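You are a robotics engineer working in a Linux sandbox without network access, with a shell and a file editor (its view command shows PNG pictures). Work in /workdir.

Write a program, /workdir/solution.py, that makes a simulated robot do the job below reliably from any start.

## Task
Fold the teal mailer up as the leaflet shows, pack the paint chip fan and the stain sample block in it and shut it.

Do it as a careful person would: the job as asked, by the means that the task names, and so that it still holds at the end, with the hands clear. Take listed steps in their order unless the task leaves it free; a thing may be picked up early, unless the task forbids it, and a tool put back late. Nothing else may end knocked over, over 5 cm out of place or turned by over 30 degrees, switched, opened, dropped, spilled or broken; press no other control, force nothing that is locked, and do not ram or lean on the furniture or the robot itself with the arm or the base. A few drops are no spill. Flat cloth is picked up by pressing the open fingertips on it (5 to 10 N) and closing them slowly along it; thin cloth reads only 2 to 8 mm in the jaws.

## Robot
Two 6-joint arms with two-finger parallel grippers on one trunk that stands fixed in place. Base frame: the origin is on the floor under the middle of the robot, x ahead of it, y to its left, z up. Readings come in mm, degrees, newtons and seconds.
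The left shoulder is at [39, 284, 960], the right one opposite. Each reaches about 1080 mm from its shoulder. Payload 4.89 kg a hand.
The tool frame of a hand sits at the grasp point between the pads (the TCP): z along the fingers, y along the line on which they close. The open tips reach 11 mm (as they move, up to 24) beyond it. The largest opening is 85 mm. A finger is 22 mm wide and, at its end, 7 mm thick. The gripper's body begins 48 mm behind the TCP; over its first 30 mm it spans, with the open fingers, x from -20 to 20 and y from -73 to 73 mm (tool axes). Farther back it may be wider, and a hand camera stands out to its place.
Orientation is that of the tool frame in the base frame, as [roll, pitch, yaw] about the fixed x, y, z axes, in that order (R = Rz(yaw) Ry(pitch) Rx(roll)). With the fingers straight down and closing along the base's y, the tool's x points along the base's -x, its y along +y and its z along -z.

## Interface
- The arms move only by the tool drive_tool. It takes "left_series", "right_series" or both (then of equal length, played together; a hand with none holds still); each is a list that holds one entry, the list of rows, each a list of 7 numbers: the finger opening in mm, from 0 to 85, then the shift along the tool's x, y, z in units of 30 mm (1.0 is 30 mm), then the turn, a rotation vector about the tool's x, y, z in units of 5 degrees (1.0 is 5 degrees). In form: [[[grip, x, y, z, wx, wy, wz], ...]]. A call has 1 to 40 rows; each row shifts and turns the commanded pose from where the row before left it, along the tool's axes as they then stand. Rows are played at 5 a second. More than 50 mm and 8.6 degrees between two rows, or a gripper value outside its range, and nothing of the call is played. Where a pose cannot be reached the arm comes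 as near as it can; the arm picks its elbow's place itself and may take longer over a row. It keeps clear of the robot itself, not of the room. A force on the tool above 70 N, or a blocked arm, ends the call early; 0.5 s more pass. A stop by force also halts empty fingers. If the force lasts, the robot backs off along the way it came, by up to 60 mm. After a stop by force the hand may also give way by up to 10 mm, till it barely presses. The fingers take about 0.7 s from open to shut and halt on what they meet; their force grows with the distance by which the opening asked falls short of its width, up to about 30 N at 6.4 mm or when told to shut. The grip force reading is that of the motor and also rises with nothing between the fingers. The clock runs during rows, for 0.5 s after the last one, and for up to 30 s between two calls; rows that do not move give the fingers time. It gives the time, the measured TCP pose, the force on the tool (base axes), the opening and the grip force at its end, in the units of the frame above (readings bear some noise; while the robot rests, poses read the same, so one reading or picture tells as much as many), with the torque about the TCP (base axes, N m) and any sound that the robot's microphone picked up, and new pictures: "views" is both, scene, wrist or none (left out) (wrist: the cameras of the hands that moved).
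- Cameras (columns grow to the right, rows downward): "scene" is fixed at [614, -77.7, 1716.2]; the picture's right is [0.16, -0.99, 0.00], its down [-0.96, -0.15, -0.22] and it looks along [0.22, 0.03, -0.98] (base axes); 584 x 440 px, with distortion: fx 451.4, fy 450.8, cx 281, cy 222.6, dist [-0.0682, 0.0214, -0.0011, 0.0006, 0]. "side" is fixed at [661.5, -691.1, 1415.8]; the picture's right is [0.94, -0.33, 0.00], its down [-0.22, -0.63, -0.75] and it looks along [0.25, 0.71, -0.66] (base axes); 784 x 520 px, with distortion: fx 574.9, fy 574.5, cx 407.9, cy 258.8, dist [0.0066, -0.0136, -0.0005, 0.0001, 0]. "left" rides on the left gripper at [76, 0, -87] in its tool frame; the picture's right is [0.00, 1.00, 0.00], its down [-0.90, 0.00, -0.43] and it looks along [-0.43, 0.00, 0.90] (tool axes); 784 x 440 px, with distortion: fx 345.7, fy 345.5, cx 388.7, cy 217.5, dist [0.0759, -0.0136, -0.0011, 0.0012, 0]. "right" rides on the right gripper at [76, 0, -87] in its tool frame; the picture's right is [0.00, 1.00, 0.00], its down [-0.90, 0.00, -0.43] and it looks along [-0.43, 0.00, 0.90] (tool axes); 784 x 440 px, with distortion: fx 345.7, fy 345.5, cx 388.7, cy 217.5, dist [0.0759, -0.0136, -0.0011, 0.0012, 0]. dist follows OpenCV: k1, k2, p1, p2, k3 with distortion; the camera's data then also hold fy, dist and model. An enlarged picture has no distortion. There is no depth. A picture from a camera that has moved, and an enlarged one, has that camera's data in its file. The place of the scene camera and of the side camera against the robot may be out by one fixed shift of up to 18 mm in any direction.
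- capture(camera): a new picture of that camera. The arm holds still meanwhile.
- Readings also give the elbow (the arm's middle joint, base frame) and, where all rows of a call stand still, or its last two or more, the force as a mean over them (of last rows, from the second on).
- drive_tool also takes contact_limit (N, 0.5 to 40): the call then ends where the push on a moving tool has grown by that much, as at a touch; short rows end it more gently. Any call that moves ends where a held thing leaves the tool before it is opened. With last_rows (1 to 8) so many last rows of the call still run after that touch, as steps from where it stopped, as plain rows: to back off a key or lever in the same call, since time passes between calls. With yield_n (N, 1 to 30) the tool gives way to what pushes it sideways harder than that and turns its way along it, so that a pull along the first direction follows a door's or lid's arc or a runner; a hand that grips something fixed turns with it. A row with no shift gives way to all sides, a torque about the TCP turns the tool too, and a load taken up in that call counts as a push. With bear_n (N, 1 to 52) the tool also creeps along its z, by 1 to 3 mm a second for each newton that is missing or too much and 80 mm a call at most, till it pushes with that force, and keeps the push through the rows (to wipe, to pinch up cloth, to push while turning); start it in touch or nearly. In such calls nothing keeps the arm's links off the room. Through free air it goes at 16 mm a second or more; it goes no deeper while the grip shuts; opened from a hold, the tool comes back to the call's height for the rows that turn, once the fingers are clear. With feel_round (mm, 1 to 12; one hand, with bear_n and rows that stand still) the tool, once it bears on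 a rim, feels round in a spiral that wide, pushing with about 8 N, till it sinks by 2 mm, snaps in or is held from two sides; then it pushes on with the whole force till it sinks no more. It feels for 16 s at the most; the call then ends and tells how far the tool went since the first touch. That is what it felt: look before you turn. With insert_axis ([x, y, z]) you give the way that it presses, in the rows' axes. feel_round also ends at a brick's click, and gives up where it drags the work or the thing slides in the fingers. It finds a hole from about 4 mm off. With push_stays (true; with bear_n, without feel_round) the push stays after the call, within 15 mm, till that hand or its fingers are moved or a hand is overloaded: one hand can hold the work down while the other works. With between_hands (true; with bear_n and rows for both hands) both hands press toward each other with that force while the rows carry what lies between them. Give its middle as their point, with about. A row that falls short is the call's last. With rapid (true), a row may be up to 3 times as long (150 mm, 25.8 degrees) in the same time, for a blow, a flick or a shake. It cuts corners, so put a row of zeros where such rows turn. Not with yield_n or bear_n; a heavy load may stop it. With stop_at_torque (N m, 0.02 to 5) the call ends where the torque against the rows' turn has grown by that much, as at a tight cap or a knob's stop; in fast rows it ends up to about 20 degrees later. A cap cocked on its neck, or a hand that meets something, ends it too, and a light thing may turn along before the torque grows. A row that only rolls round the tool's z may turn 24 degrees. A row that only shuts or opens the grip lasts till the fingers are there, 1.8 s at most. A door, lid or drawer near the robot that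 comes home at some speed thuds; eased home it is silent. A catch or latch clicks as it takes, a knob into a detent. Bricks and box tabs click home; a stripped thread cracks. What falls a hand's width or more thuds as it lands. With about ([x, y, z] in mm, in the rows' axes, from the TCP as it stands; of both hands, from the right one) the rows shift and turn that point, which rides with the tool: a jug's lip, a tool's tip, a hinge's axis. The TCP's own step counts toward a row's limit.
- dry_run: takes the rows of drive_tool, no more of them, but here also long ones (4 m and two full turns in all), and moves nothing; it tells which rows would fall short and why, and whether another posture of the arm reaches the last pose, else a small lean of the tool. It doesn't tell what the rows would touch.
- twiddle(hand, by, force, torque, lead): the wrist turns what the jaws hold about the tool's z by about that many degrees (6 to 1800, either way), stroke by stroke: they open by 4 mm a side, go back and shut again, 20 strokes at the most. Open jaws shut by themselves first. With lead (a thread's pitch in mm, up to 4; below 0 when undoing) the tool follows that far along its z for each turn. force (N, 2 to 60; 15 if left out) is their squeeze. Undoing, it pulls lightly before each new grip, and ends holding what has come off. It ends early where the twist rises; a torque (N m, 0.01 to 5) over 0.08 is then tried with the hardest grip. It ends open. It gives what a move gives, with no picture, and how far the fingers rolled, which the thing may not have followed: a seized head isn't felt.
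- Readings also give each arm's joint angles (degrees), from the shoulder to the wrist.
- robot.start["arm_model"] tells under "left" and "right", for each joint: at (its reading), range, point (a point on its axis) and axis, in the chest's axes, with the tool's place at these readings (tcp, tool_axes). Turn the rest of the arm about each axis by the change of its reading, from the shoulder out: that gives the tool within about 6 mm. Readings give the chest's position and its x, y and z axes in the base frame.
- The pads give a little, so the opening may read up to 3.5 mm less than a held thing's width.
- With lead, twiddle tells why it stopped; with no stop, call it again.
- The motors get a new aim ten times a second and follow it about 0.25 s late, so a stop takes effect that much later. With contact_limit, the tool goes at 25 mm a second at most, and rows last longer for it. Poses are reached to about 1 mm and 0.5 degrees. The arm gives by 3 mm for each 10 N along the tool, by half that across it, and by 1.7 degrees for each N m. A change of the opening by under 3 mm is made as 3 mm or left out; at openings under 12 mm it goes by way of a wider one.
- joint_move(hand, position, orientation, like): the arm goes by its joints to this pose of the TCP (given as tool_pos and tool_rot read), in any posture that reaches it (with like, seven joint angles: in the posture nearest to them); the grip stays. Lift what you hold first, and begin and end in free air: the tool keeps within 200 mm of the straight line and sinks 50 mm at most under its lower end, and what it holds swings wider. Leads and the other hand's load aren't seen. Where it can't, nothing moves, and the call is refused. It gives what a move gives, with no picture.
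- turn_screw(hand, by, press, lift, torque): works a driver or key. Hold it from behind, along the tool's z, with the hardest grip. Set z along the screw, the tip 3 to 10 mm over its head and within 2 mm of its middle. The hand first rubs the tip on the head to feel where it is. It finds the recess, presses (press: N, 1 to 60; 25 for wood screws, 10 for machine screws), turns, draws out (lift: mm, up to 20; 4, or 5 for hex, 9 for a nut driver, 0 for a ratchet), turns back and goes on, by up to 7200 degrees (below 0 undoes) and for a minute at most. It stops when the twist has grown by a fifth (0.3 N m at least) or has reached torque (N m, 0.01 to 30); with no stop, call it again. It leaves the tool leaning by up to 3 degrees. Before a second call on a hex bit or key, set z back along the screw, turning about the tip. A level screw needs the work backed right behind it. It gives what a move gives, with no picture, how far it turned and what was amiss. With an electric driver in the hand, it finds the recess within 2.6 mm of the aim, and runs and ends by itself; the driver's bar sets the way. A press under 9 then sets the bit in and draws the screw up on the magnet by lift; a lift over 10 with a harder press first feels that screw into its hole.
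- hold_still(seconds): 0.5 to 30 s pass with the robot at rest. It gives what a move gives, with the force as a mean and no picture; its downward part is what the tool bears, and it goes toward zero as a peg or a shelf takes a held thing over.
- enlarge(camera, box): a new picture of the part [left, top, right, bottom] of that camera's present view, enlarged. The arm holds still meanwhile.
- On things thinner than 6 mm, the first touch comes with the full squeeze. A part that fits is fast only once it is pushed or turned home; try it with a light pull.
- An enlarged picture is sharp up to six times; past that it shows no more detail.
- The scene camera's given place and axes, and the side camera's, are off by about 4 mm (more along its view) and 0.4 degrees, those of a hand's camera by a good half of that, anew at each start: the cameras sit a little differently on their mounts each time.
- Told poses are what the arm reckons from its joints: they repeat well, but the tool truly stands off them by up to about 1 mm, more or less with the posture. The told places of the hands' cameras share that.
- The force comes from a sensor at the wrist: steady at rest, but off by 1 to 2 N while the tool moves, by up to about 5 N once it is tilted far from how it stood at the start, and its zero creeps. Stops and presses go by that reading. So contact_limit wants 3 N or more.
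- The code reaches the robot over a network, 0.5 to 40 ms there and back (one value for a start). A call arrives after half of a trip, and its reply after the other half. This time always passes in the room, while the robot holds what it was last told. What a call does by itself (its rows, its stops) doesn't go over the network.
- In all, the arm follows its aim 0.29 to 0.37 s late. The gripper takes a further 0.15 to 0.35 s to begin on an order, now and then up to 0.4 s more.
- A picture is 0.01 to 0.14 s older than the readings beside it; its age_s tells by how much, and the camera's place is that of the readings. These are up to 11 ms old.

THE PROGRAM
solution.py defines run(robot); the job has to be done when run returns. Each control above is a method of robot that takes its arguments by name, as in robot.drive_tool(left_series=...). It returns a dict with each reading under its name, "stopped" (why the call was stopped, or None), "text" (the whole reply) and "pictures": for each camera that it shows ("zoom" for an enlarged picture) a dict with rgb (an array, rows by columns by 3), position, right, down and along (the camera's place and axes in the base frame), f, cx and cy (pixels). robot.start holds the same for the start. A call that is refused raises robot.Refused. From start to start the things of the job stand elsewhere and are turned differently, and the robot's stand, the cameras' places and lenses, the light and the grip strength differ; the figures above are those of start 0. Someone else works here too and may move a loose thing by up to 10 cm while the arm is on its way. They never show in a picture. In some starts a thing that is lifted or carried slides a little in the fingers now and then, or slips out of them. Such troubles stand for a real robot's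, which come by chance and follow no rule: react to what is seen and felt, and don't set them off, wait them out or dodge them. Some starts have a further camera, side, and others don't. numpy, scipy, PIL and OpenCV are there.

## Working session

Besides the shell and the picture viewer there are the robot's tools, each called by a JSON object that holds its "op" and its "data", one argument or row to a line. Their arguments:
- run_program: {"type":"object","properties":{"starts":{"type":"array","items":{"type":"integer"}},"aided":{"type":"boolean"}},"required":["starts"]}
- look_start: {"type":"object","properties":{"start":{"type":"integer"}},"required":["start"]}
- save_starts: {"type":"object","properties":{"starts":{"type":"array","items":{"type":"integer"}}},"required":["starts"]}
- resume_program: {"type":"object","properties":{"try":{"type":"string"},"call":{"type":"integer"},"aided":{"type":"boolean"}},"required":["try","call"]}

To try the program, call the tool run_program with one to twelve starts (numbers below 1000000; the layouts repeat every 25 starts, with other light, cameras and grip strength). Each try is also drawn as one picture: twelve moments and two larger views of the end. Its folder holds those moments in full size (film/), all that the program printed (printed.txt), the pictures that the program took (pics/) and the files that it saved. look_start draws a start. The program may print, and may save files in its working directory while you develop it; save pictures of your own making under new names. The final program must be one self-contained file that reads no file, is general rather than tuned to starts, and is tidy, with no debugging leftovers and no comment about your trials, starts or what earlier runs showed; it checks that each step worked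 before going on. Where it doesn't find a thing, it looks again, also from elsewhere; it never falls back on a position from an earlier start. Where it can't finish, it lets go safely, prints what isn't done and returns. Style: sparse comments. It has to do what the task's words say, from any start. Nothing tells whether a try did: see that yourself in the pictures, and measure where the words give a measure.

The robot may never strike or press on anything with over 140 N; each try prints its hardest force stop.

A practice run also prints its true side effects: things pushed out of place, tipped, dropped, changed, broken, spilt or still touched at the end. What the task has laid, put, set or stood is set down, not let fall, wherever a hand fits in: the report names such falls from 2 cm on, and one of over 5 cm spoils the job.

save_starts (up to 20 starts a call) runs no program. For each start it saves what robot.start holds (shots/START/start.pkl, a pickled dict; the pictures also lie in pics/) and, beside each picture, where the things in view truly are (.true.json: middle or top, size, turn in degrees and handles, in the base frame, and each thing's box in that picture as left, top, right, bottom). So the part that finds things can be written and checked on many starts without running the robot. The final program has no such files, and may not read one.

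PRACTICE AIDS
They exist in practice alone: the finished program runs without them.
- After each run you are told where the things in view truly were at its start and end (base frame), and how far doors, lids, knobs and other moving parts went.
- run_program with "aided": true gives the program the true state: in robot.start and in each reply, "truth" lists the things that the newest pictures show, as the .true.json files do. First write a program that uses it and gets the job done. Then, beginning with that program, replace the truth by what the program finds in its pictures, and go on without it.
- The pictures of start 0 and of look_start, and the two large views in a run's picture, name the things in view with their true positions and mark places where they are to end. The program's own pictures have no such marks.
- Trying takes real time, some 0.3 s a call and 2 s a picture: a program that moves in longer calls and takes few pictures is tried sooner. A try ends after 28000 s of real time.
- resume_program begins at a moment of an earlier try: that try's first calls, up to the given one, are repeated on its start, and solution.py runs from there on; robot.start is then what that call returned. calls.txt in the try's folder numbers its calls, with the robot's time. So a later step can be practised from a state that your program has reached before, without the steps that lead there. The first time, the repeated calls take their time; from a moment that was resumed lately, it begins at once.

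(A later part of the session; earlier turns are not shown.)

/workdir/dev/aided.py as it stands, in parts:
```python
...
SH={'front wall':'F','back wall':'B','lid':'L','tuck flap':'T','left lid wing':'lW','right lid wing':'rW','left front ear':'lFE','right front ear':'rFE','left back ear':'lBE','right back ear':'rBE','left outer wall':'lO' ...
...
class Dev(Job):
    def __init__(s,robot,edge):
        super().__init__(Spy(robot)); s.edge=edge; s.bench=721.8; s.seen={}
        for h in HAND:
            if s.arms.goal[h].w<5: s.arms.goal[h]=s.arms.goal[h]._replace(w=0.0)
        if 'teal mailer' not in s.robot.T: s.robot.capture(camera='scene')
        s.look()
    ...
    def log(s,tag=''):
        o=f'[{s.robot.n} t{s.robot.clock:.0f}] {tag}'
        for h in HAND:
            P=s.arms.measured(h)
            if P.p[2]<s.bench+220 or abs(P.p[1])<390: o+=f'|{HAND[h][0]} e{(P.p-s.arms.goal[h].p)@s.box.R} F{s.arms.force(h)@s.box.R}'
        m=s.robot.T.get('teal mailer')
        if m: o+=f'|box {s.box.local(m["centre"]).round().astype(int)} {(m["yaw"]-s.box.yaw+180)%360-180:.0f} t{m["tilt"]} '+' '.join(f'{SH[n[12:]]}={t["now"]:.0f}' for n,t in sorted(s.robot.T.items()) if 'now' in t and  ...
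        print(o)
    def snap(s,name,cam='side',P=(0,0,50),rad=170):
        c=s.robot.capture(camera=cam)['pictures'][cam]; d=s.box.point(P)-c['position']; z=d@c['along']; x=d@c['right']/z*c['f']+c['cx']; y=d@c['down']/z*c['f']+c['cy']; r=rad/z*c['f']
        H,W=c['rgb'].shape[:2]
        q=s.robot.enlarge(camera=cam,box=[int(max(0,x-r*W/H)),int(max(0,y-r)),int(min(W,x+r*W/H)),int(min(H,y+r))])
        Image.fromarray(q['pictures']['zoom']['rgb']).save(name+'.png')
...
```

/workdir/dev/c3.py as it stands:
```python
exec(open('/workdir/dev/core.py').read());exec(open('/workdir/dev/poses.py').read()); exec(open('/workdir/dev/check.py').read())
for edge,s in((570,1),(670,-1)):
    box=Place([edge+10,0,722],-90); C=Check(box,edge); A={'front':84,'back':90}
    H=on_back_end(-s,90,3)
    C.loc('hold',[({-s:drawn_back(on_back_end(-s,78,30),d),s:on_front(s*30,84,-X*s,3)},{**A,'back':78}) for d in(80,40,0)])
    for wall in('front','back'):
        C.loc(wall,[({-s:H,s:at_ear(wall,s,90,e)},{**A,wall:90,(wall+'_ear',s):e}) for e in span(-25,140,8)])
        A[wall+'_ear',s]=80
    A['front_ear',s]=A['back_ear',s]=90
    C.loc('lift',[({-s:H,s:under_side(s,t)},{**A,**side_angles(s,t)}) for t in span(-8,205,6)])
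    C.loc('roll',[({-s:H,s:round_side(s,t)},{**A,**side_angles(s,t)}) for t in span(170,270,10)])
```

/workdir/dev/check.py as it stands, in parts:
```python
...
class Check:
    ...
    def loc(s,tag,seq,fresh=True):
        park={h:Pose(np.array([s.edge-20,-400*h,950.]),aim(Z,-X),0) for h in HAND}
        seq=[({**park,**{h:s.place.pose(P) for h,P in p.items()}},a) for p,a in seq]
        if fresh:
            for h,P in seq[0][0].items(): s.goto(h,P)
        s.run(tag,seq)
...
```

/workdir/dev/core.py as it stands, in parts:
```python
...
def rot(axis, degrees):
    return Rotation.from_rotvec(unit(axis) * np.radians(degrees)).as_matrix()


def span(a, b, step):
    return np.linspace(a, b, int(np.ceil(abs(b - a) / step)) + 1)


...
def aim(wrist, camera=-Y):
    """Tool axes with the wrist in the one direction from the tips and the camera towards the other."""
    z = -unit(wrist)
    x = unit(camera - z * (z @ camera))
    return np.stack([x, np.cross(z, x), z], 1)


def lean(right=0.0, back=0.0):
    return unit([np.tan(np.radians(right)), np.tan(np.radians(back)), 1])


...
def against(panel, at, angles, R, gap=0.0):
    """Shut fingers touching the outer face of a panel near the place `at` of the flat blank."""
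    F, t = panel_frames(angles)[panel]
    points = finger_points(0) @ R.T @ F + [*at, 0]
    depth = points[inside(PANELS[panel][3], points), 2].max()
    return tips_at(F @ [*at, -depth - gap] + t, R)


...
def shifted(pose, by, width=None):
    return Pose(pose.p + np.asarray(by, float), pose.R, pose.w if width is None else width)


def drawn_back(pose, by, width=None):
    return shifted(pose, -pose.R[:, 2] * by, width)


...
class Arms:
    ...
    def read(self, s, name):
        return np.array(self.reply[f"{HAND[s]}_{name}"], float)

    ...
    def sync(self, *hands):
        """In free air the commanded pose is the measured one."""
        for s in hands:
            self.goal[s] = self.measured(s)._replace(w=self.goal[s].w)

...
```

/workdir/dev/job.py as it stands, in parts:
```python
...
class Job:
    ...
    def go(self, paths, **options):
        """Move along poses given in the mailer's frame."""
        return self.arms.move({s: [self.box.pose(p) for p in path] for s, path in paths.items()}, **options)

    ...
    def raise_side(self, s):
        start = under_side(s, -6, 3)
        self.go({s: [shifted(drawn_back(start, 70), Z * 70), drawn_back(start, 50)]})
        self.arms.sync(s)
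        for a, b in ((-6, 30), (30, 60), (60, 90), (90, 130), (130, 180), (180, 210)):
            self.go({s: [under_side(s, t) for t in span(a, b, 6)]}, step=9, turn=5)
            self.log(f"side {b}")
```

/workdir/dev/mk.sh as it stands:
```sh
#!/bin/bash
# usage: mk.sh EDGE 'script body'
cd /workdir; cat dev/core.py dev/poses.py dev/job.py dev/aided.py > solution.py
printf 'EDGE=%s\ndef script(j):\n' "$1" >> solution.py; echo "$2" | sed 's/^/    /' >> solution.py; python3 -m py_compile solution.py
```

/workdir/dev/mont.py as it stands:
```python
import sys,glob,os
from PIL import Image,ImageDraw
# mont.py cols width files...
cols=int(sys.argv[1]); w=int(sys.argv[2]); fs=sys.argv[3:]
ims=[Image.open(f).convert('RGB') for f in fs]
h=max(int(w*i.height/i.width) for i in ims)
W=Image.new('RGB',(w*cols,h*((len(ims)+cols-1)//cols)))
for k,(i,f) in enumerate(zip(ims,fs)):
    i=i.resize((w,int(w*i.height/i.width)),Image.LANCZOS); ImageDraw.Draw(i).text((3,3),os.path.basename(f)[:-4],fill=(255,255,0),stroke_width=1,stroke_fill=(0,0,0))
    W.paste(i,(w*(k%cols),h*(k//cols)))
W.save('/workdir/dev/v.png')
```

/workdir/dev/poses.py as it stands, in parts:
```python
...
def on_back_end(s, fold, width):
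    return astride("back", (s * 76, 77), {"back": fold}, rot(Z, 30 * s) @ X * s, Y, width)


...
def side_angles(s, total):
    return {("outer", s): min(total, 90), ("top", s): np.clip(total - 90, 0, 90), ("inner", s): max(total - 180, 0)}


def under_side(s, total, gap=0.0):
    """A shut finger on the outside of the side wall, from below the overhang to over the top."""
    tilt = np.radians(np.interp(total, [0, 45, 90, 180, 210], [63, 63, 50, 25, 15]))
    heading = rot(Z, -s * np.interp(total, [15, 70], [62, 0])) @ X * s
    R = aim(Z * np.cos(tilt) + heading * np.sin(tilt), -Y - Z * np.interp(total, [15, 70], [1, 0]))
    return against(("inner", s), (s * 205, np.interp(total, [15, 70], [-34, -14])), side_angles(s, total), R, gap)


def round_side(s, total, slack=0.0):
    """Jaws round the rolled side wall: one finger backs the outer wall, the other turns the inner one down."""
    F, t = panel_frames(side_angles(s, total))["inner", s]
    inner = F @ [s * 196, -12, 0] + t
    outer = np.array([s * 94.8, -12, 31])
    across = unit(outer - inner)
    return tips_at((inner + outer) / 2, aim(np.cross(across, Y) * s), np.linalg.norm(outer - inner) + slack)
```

{"op": "resume_program", "data": {
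  "try": "015_start23",
  "call": 41,
  "aided": true
}}

```text
start 23: the program ran to its end; ended at 164 s after 36 calls; force stops 0; side effects: wj mailer back is still touched; wj mailer left back ear is still touched; picture: runs/016_start23/film.png
truly, at the start (base frame, mm): teal mailer middle [791.0, -69.0, 723.0], turned -9.0 degrees; paint chip fan middle [885.0, 329.0, 731.0], turned -126.0 degrees; teal mailer inside top [792.0, -65.0, 725.0], turned -9.0 degrees; stain sample block middle [832.0, -322.0, 731.0], turned -10.0 degrees; teal mailer left front ear middle [667.0, -131.0, 723.0], turned to -0.0 degrees (shut 90.0, open 0.0); teal mailer front wall middle [778.0, -151.0, 723.0], turned to 0.0 degrees (shut 90.0, open 0.0); teal mailer left inner wall middle [600.0, -38.0, 723.0], turned to -0.0 degrees (shut 90.0, open 0.0); teal mailer left wall top middle [633.0, -43.0, 723.0], turned to -0.0 degrees (shut 90.0, open 0.0); teal mailer left outer wall middle [668.0, -49.0, 723.0], turned to -0.0 degrees (shut 90.0, open 0.0); teal mailer right front ear middle [889.0, -168.0, 723.0], turned to -0.0 degrees (shut 90.0, open 0.0)
truly, at the end (base frame, mm): teal mailer middle [629.0, 0.0, 724.0], turned -90.0 degrees; paint chip fan middle [885.0, 329.0, 731.0], turned -126.0 degrees; teal mailer inside top [633.0, 0.0, 725.0], turned -90.0 degrees; stain sample block middle [832.0, -322.0, 731.0], turned -10.0 degrees; teal mailer left back ear middle [681.0, 113.0, 754.0], turned to -0.2 degrees (shut 90.0, open 0.0); teal mailer right front ear middle [592.0, -99.0, 758.0], turned to 65.8 degrees (shut 90.0, open 0.0); teal mailer left outer wall middle [629.0, 125.0, 724.0], turned to 0.7 degrees (shut 90.0,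 open 0.0); teal mailer left lid wing middle [682.0, 105.0, 836.0], turned to 0.0 degrees (shut 90.0, open 0.0); teal mailer right back ear middle [661.0, -99.0, 754.0], turned to 67.4 degrees (shut 90.0, open 0.0); teal mailer front wall middle [571.0, 0.0, 754.0], turned to 77.5 degrees (shut 90.0, open 0.0); teal mailer left wall top middle [629.0, 160.0, 724.0], turned to 0.0 degrees (shut 90.0, open 0.0); teal mailer back wall middle [681.0, 0.0, 755.0], turned to 89.7 degrees (shut 90.0, open 0.0); teal mailer right lid wing middle [683.0, -105.0, 837.0], turned to 0.6 degrees (shut 90.0, open 0.0); teal mailer lid middle [682.0, 0.0, 837.0], turned to -1.2 degrees (shut 90.0, open 0.0); teal mailer right outer wall middle [630.0, -125.0, 724.0], turned to 0.2 degrees (shut 90.0, open 0.0); teal mailer left front ear middle [570.0, 112.0, 752.0], turned to -2.8 degrees (shut 90.0, open 0.0)
truly, parts that move: teal mailer left front ear turns from 90 (shut) to 0 (open) degrees: -0 at the start, -28 to 30.6 on the way, -2.8 at the end; teal mailer front wall turns from 90 (shut) to 0 (open) degrees: 0 at the start, -0.2 to 148.9 on the way, 77.5 at the end; teal mailer left inner wall turns from 90 (shut) to 0 (open) degrees: -0 at the start, -0 to -0 on the way, 0 at the end; teal mailer left wall top turns from 90 (shut) to 0 (open) degrees: -0 at the start, -0 to -0 on the way, 0 at the end; teal mailer left outer wall turns from 90 (shut) to 0 (open) degrees: -0 at the start, -0.6 to 1.5 on the way, 0.7 at the end; teal mailer right front ear turns from 90 (shut) to 0 (open) degrees: -0 at the start, -25.8 to 131.2 on the way, 65.8 at the end; teal mailer left back ear turns from 90 (shut) to 0 (open) degrees: 0 at the start, -28 to 30.6 on the way, -0.2 at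 the end; teal mailer right wall top turns from 90 (shut) to 0 (open) degrees: -0 at the start, -0 to 26.4 on the way, 26.4 at the end
 carried|r e[-0.3 -0.6  0.3] F[ 0.4 -0.1  0.1]|box [ 0 -1  2] 0 t0 B=72 F=84 lBE=-6 lFE=-3 rBE=-11 rFE=-10
[9 t113] pinch 2.8|r e[-0.2 -0.3  0.2] F[0.2 0.1 0. ]|l e[-0.  -0.4 -0. ] F[-0.4  0.5 -2.3]|box [0 0 2] 0 t0 B=75 F=84 lFE=-3 rFE=-10
[10 t114] held|r e[-0.3 -0.4  0.2] F[-0.3  1.4  0.4]|l e[-0.  -0.1 -0.5] F[ 1.  -0.5 -0.8]|box [0 0 2] 0 t0 B=90 F=84 lFE=-3 rFE=-10
[13 t118] free|r e[ 0.2 -0.7  0.5] F[-0.2  0.1 -0.2]|l e[ 0.1  0.1 -0.4] F[ 0.1  1.2 -2.1]|box [0 0 2] 0 t0 B=90 F=82 lFE=-3 rFE=-10
[17 t125] front ear 30|r e[ 0.9 -0.4 -0.2] F[ 0.1 -4.4 -1.7]|l e[-0.2  0.5 -0.2] F[ 0.   2.1 -2.2]|box [1 4 2] 2 t0 B=90 lBE=-2 lFE=-3 rBE=-11 rFE=17
[18 t127] front ear 90|r e[ 1.3 -0.7  0.1] F[ 1.7 -3.1 -1.6]|l e[-0.3  0.3 -0.2] F[-1.9  1.3 -3. ]|box [0 2 2] 1 t0 B=90 lFE=-3 rBE=-11 rFE=87
[19 t129] front ear 140|r e[1.  0.3 0.2] F[ 0.8 -1.5 -1.3]|l e[-0.3 -0.1 -0. ] F[ 0.   0.5 -2.4]|box [-1 -1  2] 0 t0 B=90 F=82 lFE=-3 rBE=-11 rFE=131
[20 t132] rest|r e[ 0.7  0.4 -0.2] F[-0.  -2.4 -2.1]|l e[-0.2  0.1 -0.2] F[-0.1  0.3 -1.5]|box [0 0 2] 0 t0 B=90 lFE=-3 rFE=66
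[22 t137] back ear 30|r e[ 0.6 -0.2  0.7] F[-0.9 -0.1 -2.5]|l e[ 0.2 -0.4 -0.3] F[ 0.2 -1.3 -2. ]|box [-1 -3  2] -2 t0 B=90 lBE=2 lFE=-3 rBE=20 rFE=66
[23 t140] back ear 90|r e[ 0.5 -1.   0.6] F[ 0.6 -2.2 -2.9]|l e[-0.5  0.  -0.1] F[-1.6 -0.1 -1.3]|box [-1 -1  2] -1 t0 B=89 lFE=-3 rBE=87 rFE=66
[24 t142] back ear 140|r e[ 0.1 -0.9  0.3] F[ 1.  -3.  -2.5]|l e[-0.7  0.3  0.1] F[-2.4  0.6 -1.2]|box [0 0 2] 0 t0 B=89 lFE=-3 rBE=134 rFE=66
[25 t144] rest|r e[-0.3 -0.8  1.2] F[-0.6 -3.1 -2.6]|l e[-0.2  0.1 -0.3] F[-0.8  0.7 -2.2]|box [0 1 2] 0 t0 B=90 lFE=-3 rBE=67 rFE=66
[29 t152] side 30|r e[-0.4 -0.4  0.6] F[ 1.9 -2.9 -2.9]|l e[-0.2  0.6  0.9] F[-1.3  0.7  1.8]|box [1 1 3] 1 t2 B=88 lFE=-3 rFE=66 rI=13 rO=15 rT=16
[30 t155] side 60|r e[-1.1 -0.3  0.6] F[ 0.1 -2.7 -2.3]|l e[-0.   0.1 -0.4] F[-0.1  0.2 -1.6]|box [0 0 2] 0 t0 B=90 lFE=-3 rFE=66 rT=26
[31 t157] side 90|r e[-0.5 -0.7 -0.2] F[ 0.1 -2.7 -1.9]|l e[ 0.1  0.2 -0.3] F[ 0.3 -0.1 -1.6]|box [0 0 2] 0 t0 B=90 lFE=-3 rBE=67 rFE=66
[32 t160] side 130|r e[-0.8  0.   0.3] F[-0.  -2.2 -1.8]|l e[-0.   0.2 -0.4] F[ 0.5 -0.  -2. ]|box [0 0 2] 0 t0 B=90 F=78 lFE=-3 rBE=67 rFE=66
[33 t162] side 180|r e[-0.8 -0.3  0.2] F[-0.7 -1.6 -1.6]|l e[-0.   0.2 -0.3] F[ 0.2  0.3 -1.9]|box [0 0 2] 0 t0 B=90 F=78 lFE=-3 rBE=67 rFE=66
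[34 t164] side 210|r e[-0.1 -0.2  0.1] F[-0.8 -1.3 -1.2]|l e[ 0.1  0.2 -0.3] F[ 0.1 -0.  -1.8]|box [0 0 2] 0 t0 B=90 F=78 lFE=-3 rBE=67 rFE=66
```

```bash
cd /workdir; ls runs/016_start23; tail -3 runs/016_start23/calls.txt; python3 dev/mont.py 3 600 runs/016_start23/{a,b,c}.png
```

```text
a.png
b.png
c.png
calls.txt
film
film.png
pics
printed.txt
solution.py
75 164.3 s drive_tool
76 164.3 s capture
77 164.3 s enlarge
```

View /workdir/dev/v.png

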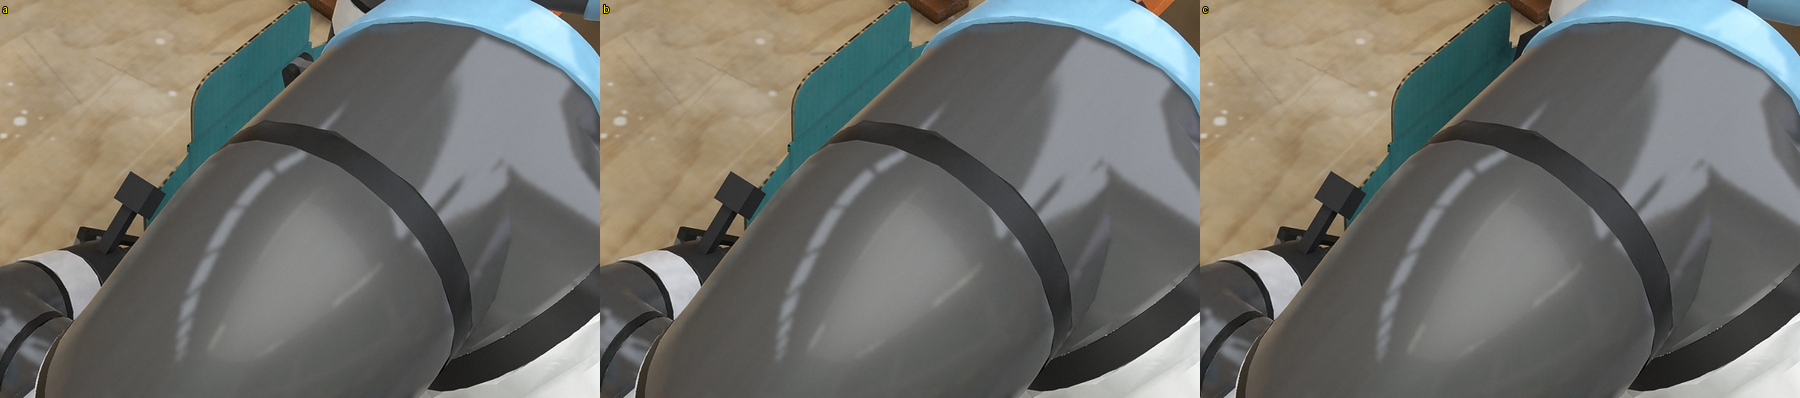

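```bash
cd /workdir
python3 - <<'E'
s=open('dev/poses.py').read()
a=s.index('def under_side'); b=s.index('def round_side')
s=s[:a]+'''def under_side(s, fold, gap=0.0):
    """A shut finger on the outside of the outer wall, from below the overhang until it stands."""
    tilt = np.radians(np.interp(fold, [0, 45, 90], [63, 66, 50]))
    swing = np.interp(fold, [20, 80], [1, 0])
    R = aim(Z * np.cos(tilt) + rot(Z, -s * 70 * swing) @ X * s * np.sin(tilt), -Y - Z * swing)
    return against(("outer", s), (s * 141, -14 - 22 * swing), side_angles(s, fold), R, gap)


def over_side(s, total):
    R = aim(lean(s * np.interp(total, [90, 180, 210], [50, 25, 15]), 0))
    return against(("inner", s), (s * 200, -14), side_angles(s, total), R)


'''+s[b:]
open('dev/poses.py','w').write(s)
s=open('dev/job.py').read()
s=s[:s.index('        for a, b in ((-6, 30)')]+'''        for a, b in ((-6, 30), (30, 60), (60, 92)):
            self.go({s: [under_side(s, t) for t in span(a, b, 6)]}, step=9, turn=5)
            self.log(f"side {b}")
        for a, b in ((90, 100), (100, 140), (140, 180), (180, 200), (200, 220)):
            self.go({s: [over_side(s, t) for t in span(a, b, 6)]}, step=9, turn=5)
            self.log(f"side {b}")
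'''
open('dev/job.py','w').write(s)
s=open('dev/aided.py').read()
s=s.replace("cam='side'","cam='scene'").replace("if 'now' in t and abs(t['now'])>1.5)","if 'now' in t and (abs(t['now'])>3.5 or SH[n[12:]][-1] in s.watch))").replace("s.seen={}","s.watch=''")
open('dev/aided.py','w').write(s)
s=open('dev/c3.py').read()
s=s.replace("for t in span(-8,205,6)])","for t in span(-8,90,6)])\n    C.loc('over',[({-s:H,s:over_side(s,t)},{**A,**side_angles(s,t)}) for t in span(90,220,6)])")
open('dev/c3.py','w').write(s)
E
python3 dev/c3.py 2>&1 | grep -E '^(lift|over)' | sed -E 's/, [LR] (tip|knuckle|cam)\/(back|wing)[a-z_+-]* -?[0-9]+@0//g'
dev/mk.sh 620 'j.watch="OTI"; j.raise_side(1); j.snap("a")
j.go({1:[over_side(1,170),shifted(over_side(1,130),[30,0,40]),shifted(over_side(1,130),[90,0,60])]},step=10); j.log("off"); j.snap("b")'
```

```text
lift[18]: R j4 6@5, R tip/outer+ -0@1, R tip/top+ 0@14, R tip/inner+ 1@8, R knuckle/inner+ -4@11, R tip/front_ear+ 3@17
over[23]: R tip/inner+ -0@21
lift[18]: R tip/back 0@0, L tip/outer- -0@1, L tip/top- 0@14, L tip/inner- 1@8, L knuckle/inner- -4@11, L tip/front_ear- 3@17
over[23]: R tip/back 0@0, L tip/inner- -0@22
```

{"op": "resume_program", "data": {
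  "try": "016_start23",
  "call": 66,
  "aided": true
}}

```text
start 23: the program ran to its end; ended at 171 s after 14 calls; force stops 0; side effects: wj mailer back is still touched; wj mailer left back ear is still touched; picture: runs/017_start23/film.png
truly, at the start (base frame, mm): teal mailer middle [791.0, -69.0, 723.0], turned -9.0 degrees; paint chip fan middle [885.0, 329.0, 731.0], turned -126.0 degrees; teal mailer inside top [792.0, -65.0, 725.0], turned -9.0 degrees; stain sample block middle [832.0, -322.0, 731.0], turned -10.0 degrees; teal mailer left front ear middle [667.0, -131.0, 723.0], turned to -0.0 degrees (shut 90.0, open 0.0); teal mailer front wall middle [778.0, -151.0, 723.0], turned to 0.0 degrees (shut 90.0, open 0.0); teal mailer left inner wall middle [600.0, -38.0, 723.0], turned to -0.0 degrees (shut 90.0, open 0.0); teal mailer left wall top middle [633.0, -43.0, 723.0], turned to -0.0 degrees (shut 90.0, open 0.0); teal mailer left outer wall middle [668.0, -49.0, 723.0], turned to -0.0 degrees (shut 90.0, open 0.0); teal mailer right front ear middle [889.0, -168.0, 723.0], turned to -0.0 degrees (shut 90.0, open 0.0)
truly, at the end (base frame, mm): teal mailer middle [630.0, -2.0, 733.0], turned -89.0 degrees; paint chip fan middle [885.0, 329.0, 731.0], turned -126.0 degrees; teal mailer inside top [634.0, -2.0, 734.0], turned -89.0 degrees; stain sample block middle [832.0, -322.0, 731.0], turned -10.0 degrees; teal mailer left back ear middle [680.0, 113.0, 754.0], turned to -1.1 degrees (shut 90.0, open 0.0); teal mailer left outer wall middle [628.0, 122.0, 724.0], turned to 2.9 degrees (shut 90.0, open 0.0); teal mailer left lid wing middle [681.0, 112.0, 837.0], turned to 0.0 degrees (shut 90.0, open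 0.0); teal mailer left wall top middle [628.0, 157.0, 723.0], turned to 1.7 degrees (shut 90.0, open 0.0); teal mailer back wall middle [681.0, 1.0, 764.0], turned to 89.9 degrees (shut 90.0, open 0.0); teal mailer right lid wing middle [683.0, -98.0, 853.0], turned to 0.6 degrees (shut 90.0, open 0.0); teal mailer left front ear middle [571.0, 111.0, 753.0], turned to -4.3 degrees (shut 90.0, open 0.0); teal mailer left inner wall middle [627.0, 191.0, 724.0], turned to 1.2 degrees (shut 90.0, open 0.0); teal mailer lid middle [682.0, 7.0, 845.0], turned to -0.6 degrees (shut 90.0, open 0.0); teal mailer front wall middle [574.0, -1.0, 763.0], turned to 82.0 degrees (shut 90.0, open 0.0); teal mailer right front ear middle [596.0, -99.0, 773.0], turned to 65.4 degrees (shut 90.0, open 0.0); teal mailer right back ear middle [662.0, -99.0, 770.0], turned to 65.0 degrees (shut 90.0, open 0.0)
truly, parts that move: teal mailer left front ear turns from 90 (shut) to 0 (open) degrees: -0 at the start, -4.3 to -0 on the way, -4.3 at the end; teal mailer front wall turns from 90 (shut) to 0 (open) degrees: 0 at the start, 0 to 83.9 on the way, 82 at the end; teal mailer left inner wall turns from 90 (shut) to 0 (open) degrees: -0 at the start, -0 to 1.2 on the way, 1.2 at the end; teal mailer left wall top turns from 90 (shut) to 0 (open) degrees: -0 at the start, -0 to 6.1 on the way, 1.7 at the end; teal mailer left outer wall turns from 90 (shut) to 0 (open) degrees: -0 at the start, -0 to 2.9 on the way, 2.9 at the end; teal mailer right front ear turns from 90 (shut) to 0 (open) degrees: -0 at the start, -10.1 to 131.2 on the way, 65.4 at the end; teal mailer tuck flap turns from 90 (shut) to 0 (open) degrees: -0.6 at the start, -0.6 to -0.6 on the way, -0.6 at the end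; teal mailer left lid wing turns from 90 (shut) to 0 (open) degrees: 0 at the start, 0 to 0 on the way, 0 at the end
[2 t150] side 30|r e[-0.6 -0.  -0.9] F[ 1.  -2.8 -3.2]|l e[-0.6  1.   1.8] F[0.3 1.9 2.4]|box [ 3  3 11] 1 t4 B=91 lI=1 lO=3 lT=1 rBE=68 rFE=66 rI=0 rO=6 rT=0
[3 t153] side 60|r e[ 3.1 -1.8 -2.3] F[ 7.5 -9.2 -7.8]|l e[-4.4  4.6  8.2] F[-6.6 11.3 15. ]|box [ 3 11 28] 5 t10 B=90 lBE=-6 lI=1 lO=3 lT=6 rBE=68 rFE=66 rI=0 rO=8 rT=0
[4 t156] side 92|r e[ 4.1 -1.5 -2.1] F[10.2 -9.6 -2.7]|l e[-4.7  3.7  6.3] F[-6.5  9.1 10.1]|box [ 6 24 31] 13 t14 B=99 F=78 lBE=-16 lO=3 lT=2 rBE=68 rFE=66 rI=0 rO=-21 rT=0
[5 t159] side 100|r e[ 0.3 -0.2 -0.4] F[-0.  -2.7 -2.5]|l e[-0.4 -0.4  1.2] F[0.3 0.4 0.9]|box [ 2  0 11] 0 t5 B=90 lFE=-4 lI=1 lO=3 lT=2 rBE=65 rFE=65 rO=-8 rT=0
[6 t161] side 140|r e[ 0.6  0.3 -0.7] F[ 0.4 -2.2 -1.6]|l e[-0.4 -0.4  1.2] F[ 0.2 -0.1  0.9]|box [ 2  0 11] 0 t5 B=90 F=82 lFE=-4 lO=3 lT=2 rBE=65 rFE=65 rO=-8
[7 t163] side 180|r e[-0.  -0.1 -1. ] F[-0.4 -1.6 -1.2]|l e[-0.4 -0.4  1.2] F[ 1.2 -0.   1.1]|box [ 2  0 11] 0 t5 B=90 F=82 lFE=-4 lO=3 lT=2 rBE=65 rFE=65 rO=-8
[8 t165] side 200|r e[ 0.  -0.1 -0.5] F[-0.7 -1.1 -1.1]|l e[-0.3 -0.4  1.2] F[1.1 0.5 1. ]|box [ 2  0 11] 0 t5 B=90 F=82 lFE=-4 lO=3 lT=2 rBE=65 rFE=65 rO=-8
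[9 t166] side 220|r e[ 0.6 -0.4 -0.7] F[-0.7 -1.  -0.6]|l e[-0.3 -0.4  1.1] F[0.8 0.2 0.9]|box [ 2  0 11] 0 t5 B=90 F=82 lFE=-4 lO=3 lT=2 rBE=65 rFE=65 rO=-8
[12 t171] off|r e[ 0.8  0.6 -1.1] F[-0.1 -2.2 -1.7]|l e[-0.3 -0.4  1.1] F[0.3 0.1 1.3]|box [ 2  0 11] 0 t4 B=90 F=82 lFE=-4 lI=1 lO=3 lT=2 rBE=65 rFE=65
```

```bash
cd /workdir
python3 - <<'E'
s=open('dev/job.py').read()
s=s.replace('''        self.go({s: [shifted(drawn_back(start, 70), Z * 70), drawn_back(start, 50)]})
        self.arms.sync(s)
        for a, b in ((-6, 30), (30, 60), (60, 92)):''','''        self.go({-s: [on_back_end(-s, 74, 0)]}, step=5, turn=4)
        self.go({s: [shifted(drawn_back(start, 70), Z * 70), drawn_back(start, 50)]})
        self.arms.sync(s)
        for a, b in ((-6, 15), (15, 30), (30, 60), (60, 92)):''')
s=s.replace('''        for a, b in ((90, 100)''','''        self.go({-s: [on_back_end(-s, 90, 0)]}, step=5, turn=4)
        self.log("upright")
        for a, b in ((90, 100)''')
open('dev/job.py','w').write(s)
E
dev/mk.sh 620 'j.watch=""; j.raise_side(1); j.snap("a")
j.go({1:[over_side(1,170),shifted(over_side(1,130),[30,0,40]),shifted(over_side(1,130),[90,0,60])]},step=10); j.log("off"); j.snap("b")'
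```

```text
(no output)
```

{"op": "resume_program", "data": {
  "try": "016_start23",
  "call": 66,
  "aided": true
}}

```text
start 23: the program ran to its end; ended at 175 s after 17 calls; force stops 0; side effects: wj mailer back is still touched; wj mailer left back ear is still touched; picture: runs/018_start23/film.png
truly, at the start (base frame, mm): teal mailer middle [791.0, -69.0, 723.0], turned -9.0 degrees; paint chip fan middle [885.0, 329.0, 731.0], turned -126.0 degrees; teal mailer inside top [792.0, -65.0, 725.0], turned -9.0 degrees; stain sample block middle [832.0, -322.0, 731.0], turned -10.0 degrees; teal mailer left front ear middle [667.0, -131.0, 723.0], turned to -0.0 degrees (shut 90.0, open 0.0); teal mailer front wall middle [778.0, -151.0, 723.0], turned to 0.0 degrees (shut 90.0, open 0.0); teal mailer left inner wall middle [600.0, -38.0, 723.0], turned to -0.0 degrees (shut 90.0, open 0.0); teal mailer left wall top middle [633.0, -43.0, 723.0], turned to -0.0 degrees (shut 90.0, open 0.0); teal mailer left outer wall middle [668.0, -49.0, 723.0], turned to -0.0 degrees (shut 90.0, open 0.0); teal mailer right front ear middle [889.0, -168.0, 723.0], turned to -0.0 degrees (shut 90.0, open 0.0)
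truly, at the end (base frame, mm): teal mailer middle [631.0, -2.0, 732.0], turned -89.0 degrees; paint chip fan middle [885.0, 329.0, 731.0], turned -126.0 degrees; teal mailer inside top [635.0, -2.0, 734.0], turned -89.0 degrees; stain sample block middle [832.0, -322.0, 731.0], turned -10.0 degrees; teal mailer left back ear middle [681.0, 113.0, 754.0], turned to -1.1 degrees (shut 90.0, open 0.0); teal mailer left outer wall middle [629.0, 123.0, 724.0], turned to 2.9 degrees (shut 90.0, open 0.0); teal mailer left lid wing middle [681.0, 112.0, 837.0], turned to 0.0 degrees (shut 90.0, open 0.0); teal mailer left wall top middle [628.0, 157.0, 723.0], turned to 1.6 degrees (shut 90.0, open 0.0); teal mailer back wall middle [682.0, 1.0, 764.0], turned to 90.1 degrees (shut 90.0, open 0.0); teal mailer left front ear middle [571.0, 111.0, 753.0], turned to -4.3 degrees (shut 90.0, open 0.0); teal mailer right lid wing middle [685.0, -97.0, 853.0], turned to 0.6 degrees (shut 90.0, open 0.0); teal mailer left inner wall middle [627.0, 191.0, 724.0], turned to 1.2 degrees (shut 90.0, open 0.0); teal mailer lid middle [683.0, 8.0, 845.0], turned to -0.7 degrees (shut 90.0, open 0.0); teal mailer front wall middle [575.0, -1.0, 763.0], turned to 82.0 degrees (shut 90.0, open 0.0); teal mailer right front ear middle [598.0, -99.0, 772.0], turned to 65.6 degrees (shut 90.0, open 0.0); teal mailer right back ear middle [664.0, -99.0, 770.0], turned to 63.8 degrees (shut 90.0, open 0.0)
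truly, parts that move: teal mailer left front ear turns from 90 (shut) to 0 (open) degrees: -0 at the start, -4.3 to -0 on the way, -4.3 at the end; teal mailer front wall turns from 90 (shut) to 0 (open) degrees: 0 at the start, 0 to 82 on the way, 82 at the end; teal mailer left inner wall turns from 90 (shut) to 0 (open) degrees: -0 at the start, -0 to 1.2 on the way, 1.2 at the end; teal mailer left wall top turns from 90 (shut) to 0 (open) degrees: -0 at the start, -0 to 2.4 on the way, 1.6 at the end; teal mailer left outer wall turns from 90 (shut) to 0 (open) degrees: -0 at the start, -0 to 2.9 on the way, 2.9 at the end; teal mailer right front ear turns from 90 (shut) to 0 (open) degrees: -0 at the start, -0 to 65.8 on the way, 65.6 at the end; teal mailer left back ear turns from 90 (shut) to 0 (open) degrees: -0.3 at the start, -16.1 to -0.1 on the way, -1.1 at the end; teal mailer left lid wing turns from 90 (shut) to 0 (open) degrees: 0 at the start, 0 to 0 on the way, 0 at the end
[3 t151] side 15|r e[ 0.5 -0.3 -0.1] F[ 2.4 -1.6  0.3]|l e[-0.  -0.4  0.1] F[-0.2  0.4 -2.2]|box [0 0 7] 0 t6 B=80 rBE=67 rFE=66
[4 t153] side 30|r e[ 0.7 -0.3 -0.4] F[ 1.7 -2.2 -0.1]|l e[-0.1 -0.2  0.2] F[-0.1  0.7 -1.9]|box [ 0  2 15] 0 t15 B=89 rBE=67 rFE=66
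[5 t156] side 60|r e[ 2.9 -1.3 -0.2] F[ 5.9 -7.4 -4.9]|l e[-2.8  2.3  3.3] F[-5.3  3.9  4. ]|box [ 1 10 28] 3 t18 B=90 rBE=68 rFE=66 rO=8
[6 t159] side 92|r e[ 1.6 -1.9 -0.2] F[ 3.6 -8.2 -4.9]|l e[-3.3  3.3  4.1] F[-4.7  7.5  6.6]|box [ 5 24 36] 10 t25 B=97 F=78 lBE=-13 rBE=67 rFE=66 rO=-12
[7 t160] upright|r e[ 1.4 -2.4 -1.4] F[ 3.3 -8.8 -2.7]|l e[-3.6  4.   6.2] F[-4.8 10.2 12.4]|box [ 6 23 32] 12 t15 B=100 F=78 lBE=-16 rBE=67 rFE=66 rO=-22
[8 t163] side 100|r e[ 0.5 -0.2  0.4] F[-0.4 -2.4 -3.2]|l e[-0.3  0.1  1.3] F[-0.6 -0.7  1.5]|box [ 2  1 10] 0 t4 B=90 lFE=-4 rBE=64 rFE=66 rO=-8
[9 t165] side 140|r e[ 0.5 -0.5  0.5] F[ 0.2 -1.8 -1.9]|l e[-0.2  0.1  1.3] F[-0.5 -0.4  0.9]|box [ 2  1 10] 0 t4 B=90 F=82 lFE=-4 rBE=64 rFE=66 rO=-8
[10 t167] side 180|r e[ 0.5 -0.1 -0.2] F[-0.  -2.  -1.4]|l e[-0.2  0.1  1.3] F[-0.5 -0.5  1.5]|box [ 2  1 10] 0 t4 B=90 F=82 lFE=-4 rBE=64 rFE=66 rO=-8
[11 t169] side 200|r e[ 0.3 -0.3 -0.3] F[-0.4 -1.3 -0.8]|l e[-0.2  0.1  1.2] F[ 0.1 -0.4  1. ]|box [ 2  1 10] 0 t4 B=90 F=82 lFE=-4 rBE=64 rFE=66 rO=-8
[12 t170] side 220|r e[0.6 0.2 0.4] F[-0.7 -1.  -0.9]|l e[-0.2  0.1  1.2] F[-0.1 -0.2  1.3]|box [ 2  1 10] 0 t4 B=90 F=82 lFE=-4 rBE=64 rFE=66 rO=-8
[15 t175] off|r e[ 0.7 -0.8 -0. ] F[-0.7 -2.7 -2.1]|l e[-0.1  0.2  1.2] F[-0.5 -0.4  1. ]|box [ 2  1 10] 0 t4 B=90 F=82 lFE=-4 rBE=64 rFE=66
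```

```bash
cd /workdir; ls; wc -l dev/*.py
```

```text
__pycache__
dev
pics
runs
shots
solution.py
start0
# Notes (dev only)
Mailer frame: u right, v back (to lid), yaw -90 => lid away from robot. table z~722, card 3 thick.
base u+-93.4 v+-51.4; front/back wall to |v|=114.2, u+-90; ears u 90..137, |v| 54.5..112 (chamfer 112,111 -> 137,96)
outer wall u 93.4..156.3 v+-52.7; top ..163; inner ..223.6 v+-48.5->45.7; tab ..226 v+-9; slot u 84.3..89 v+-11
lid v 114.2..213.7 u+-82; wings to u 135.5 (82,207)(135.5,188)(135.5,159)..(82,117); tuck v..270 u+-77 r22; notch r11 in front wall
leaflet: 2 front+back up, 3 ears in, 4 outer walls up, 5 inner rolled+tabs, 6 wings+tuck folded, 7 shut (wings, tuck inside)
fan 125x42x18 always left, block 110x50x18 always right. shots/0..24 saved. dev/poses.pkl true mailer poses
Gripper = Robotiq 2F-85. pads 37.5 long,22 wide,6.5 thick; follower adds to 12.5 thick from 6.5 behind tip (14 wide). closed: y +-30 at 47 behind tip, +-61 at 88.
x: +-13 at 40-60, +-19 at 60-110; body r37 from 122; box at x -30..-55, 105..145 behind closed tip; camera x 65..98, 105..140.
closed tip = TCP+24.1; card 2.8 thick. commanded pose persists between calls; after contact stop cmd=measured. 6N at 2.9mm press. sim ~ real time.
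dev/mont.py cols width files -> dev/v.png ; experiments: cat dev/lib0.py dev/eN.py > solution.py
Plain press >~10N relaxes by itself to 2N after the call (cmd pose changes!) -> use bear_n+push_stays. mu finger~1, table~0.4
true yaws: 0 -125.8; 1 -119.5; 2 -72.1; 3 -147.5; 4 -68.4; 5 113.9; 6 114.2; 7 152; 8 -59.6; 9 -73.1; 10 -134.2; 11 -89.2; 12 -55.2; 13 -101.3; 14 -65; 15 22.1; 16 -120.6; 17 -53.7; 18 -29.7; 19 -76.2; 20 -53.2; 21 131.2; 22 -51.6; 23 -9.2; 24 -106.1
   47 dev/aided.py
   23 dev/c1.py
   11 dev/c2.py
   12 dev/c3.py
   14 dev/c4.py
  103 dev/check.py
  218 dev/core.py
   23 dev/e1.py
   24 dev/e2.py
   27 dev/e3.py
   40 dev/e4.py
   29 dev/e5.py
   19 dev/edge.py
   43 dev/geo.py
  143 dev/job.py
   68 dev/lib0.py
   11 dev/mont.py
   59 dev/poses.py
   10 dev/summ.py
    4 dev/tail.py
  928 total
```

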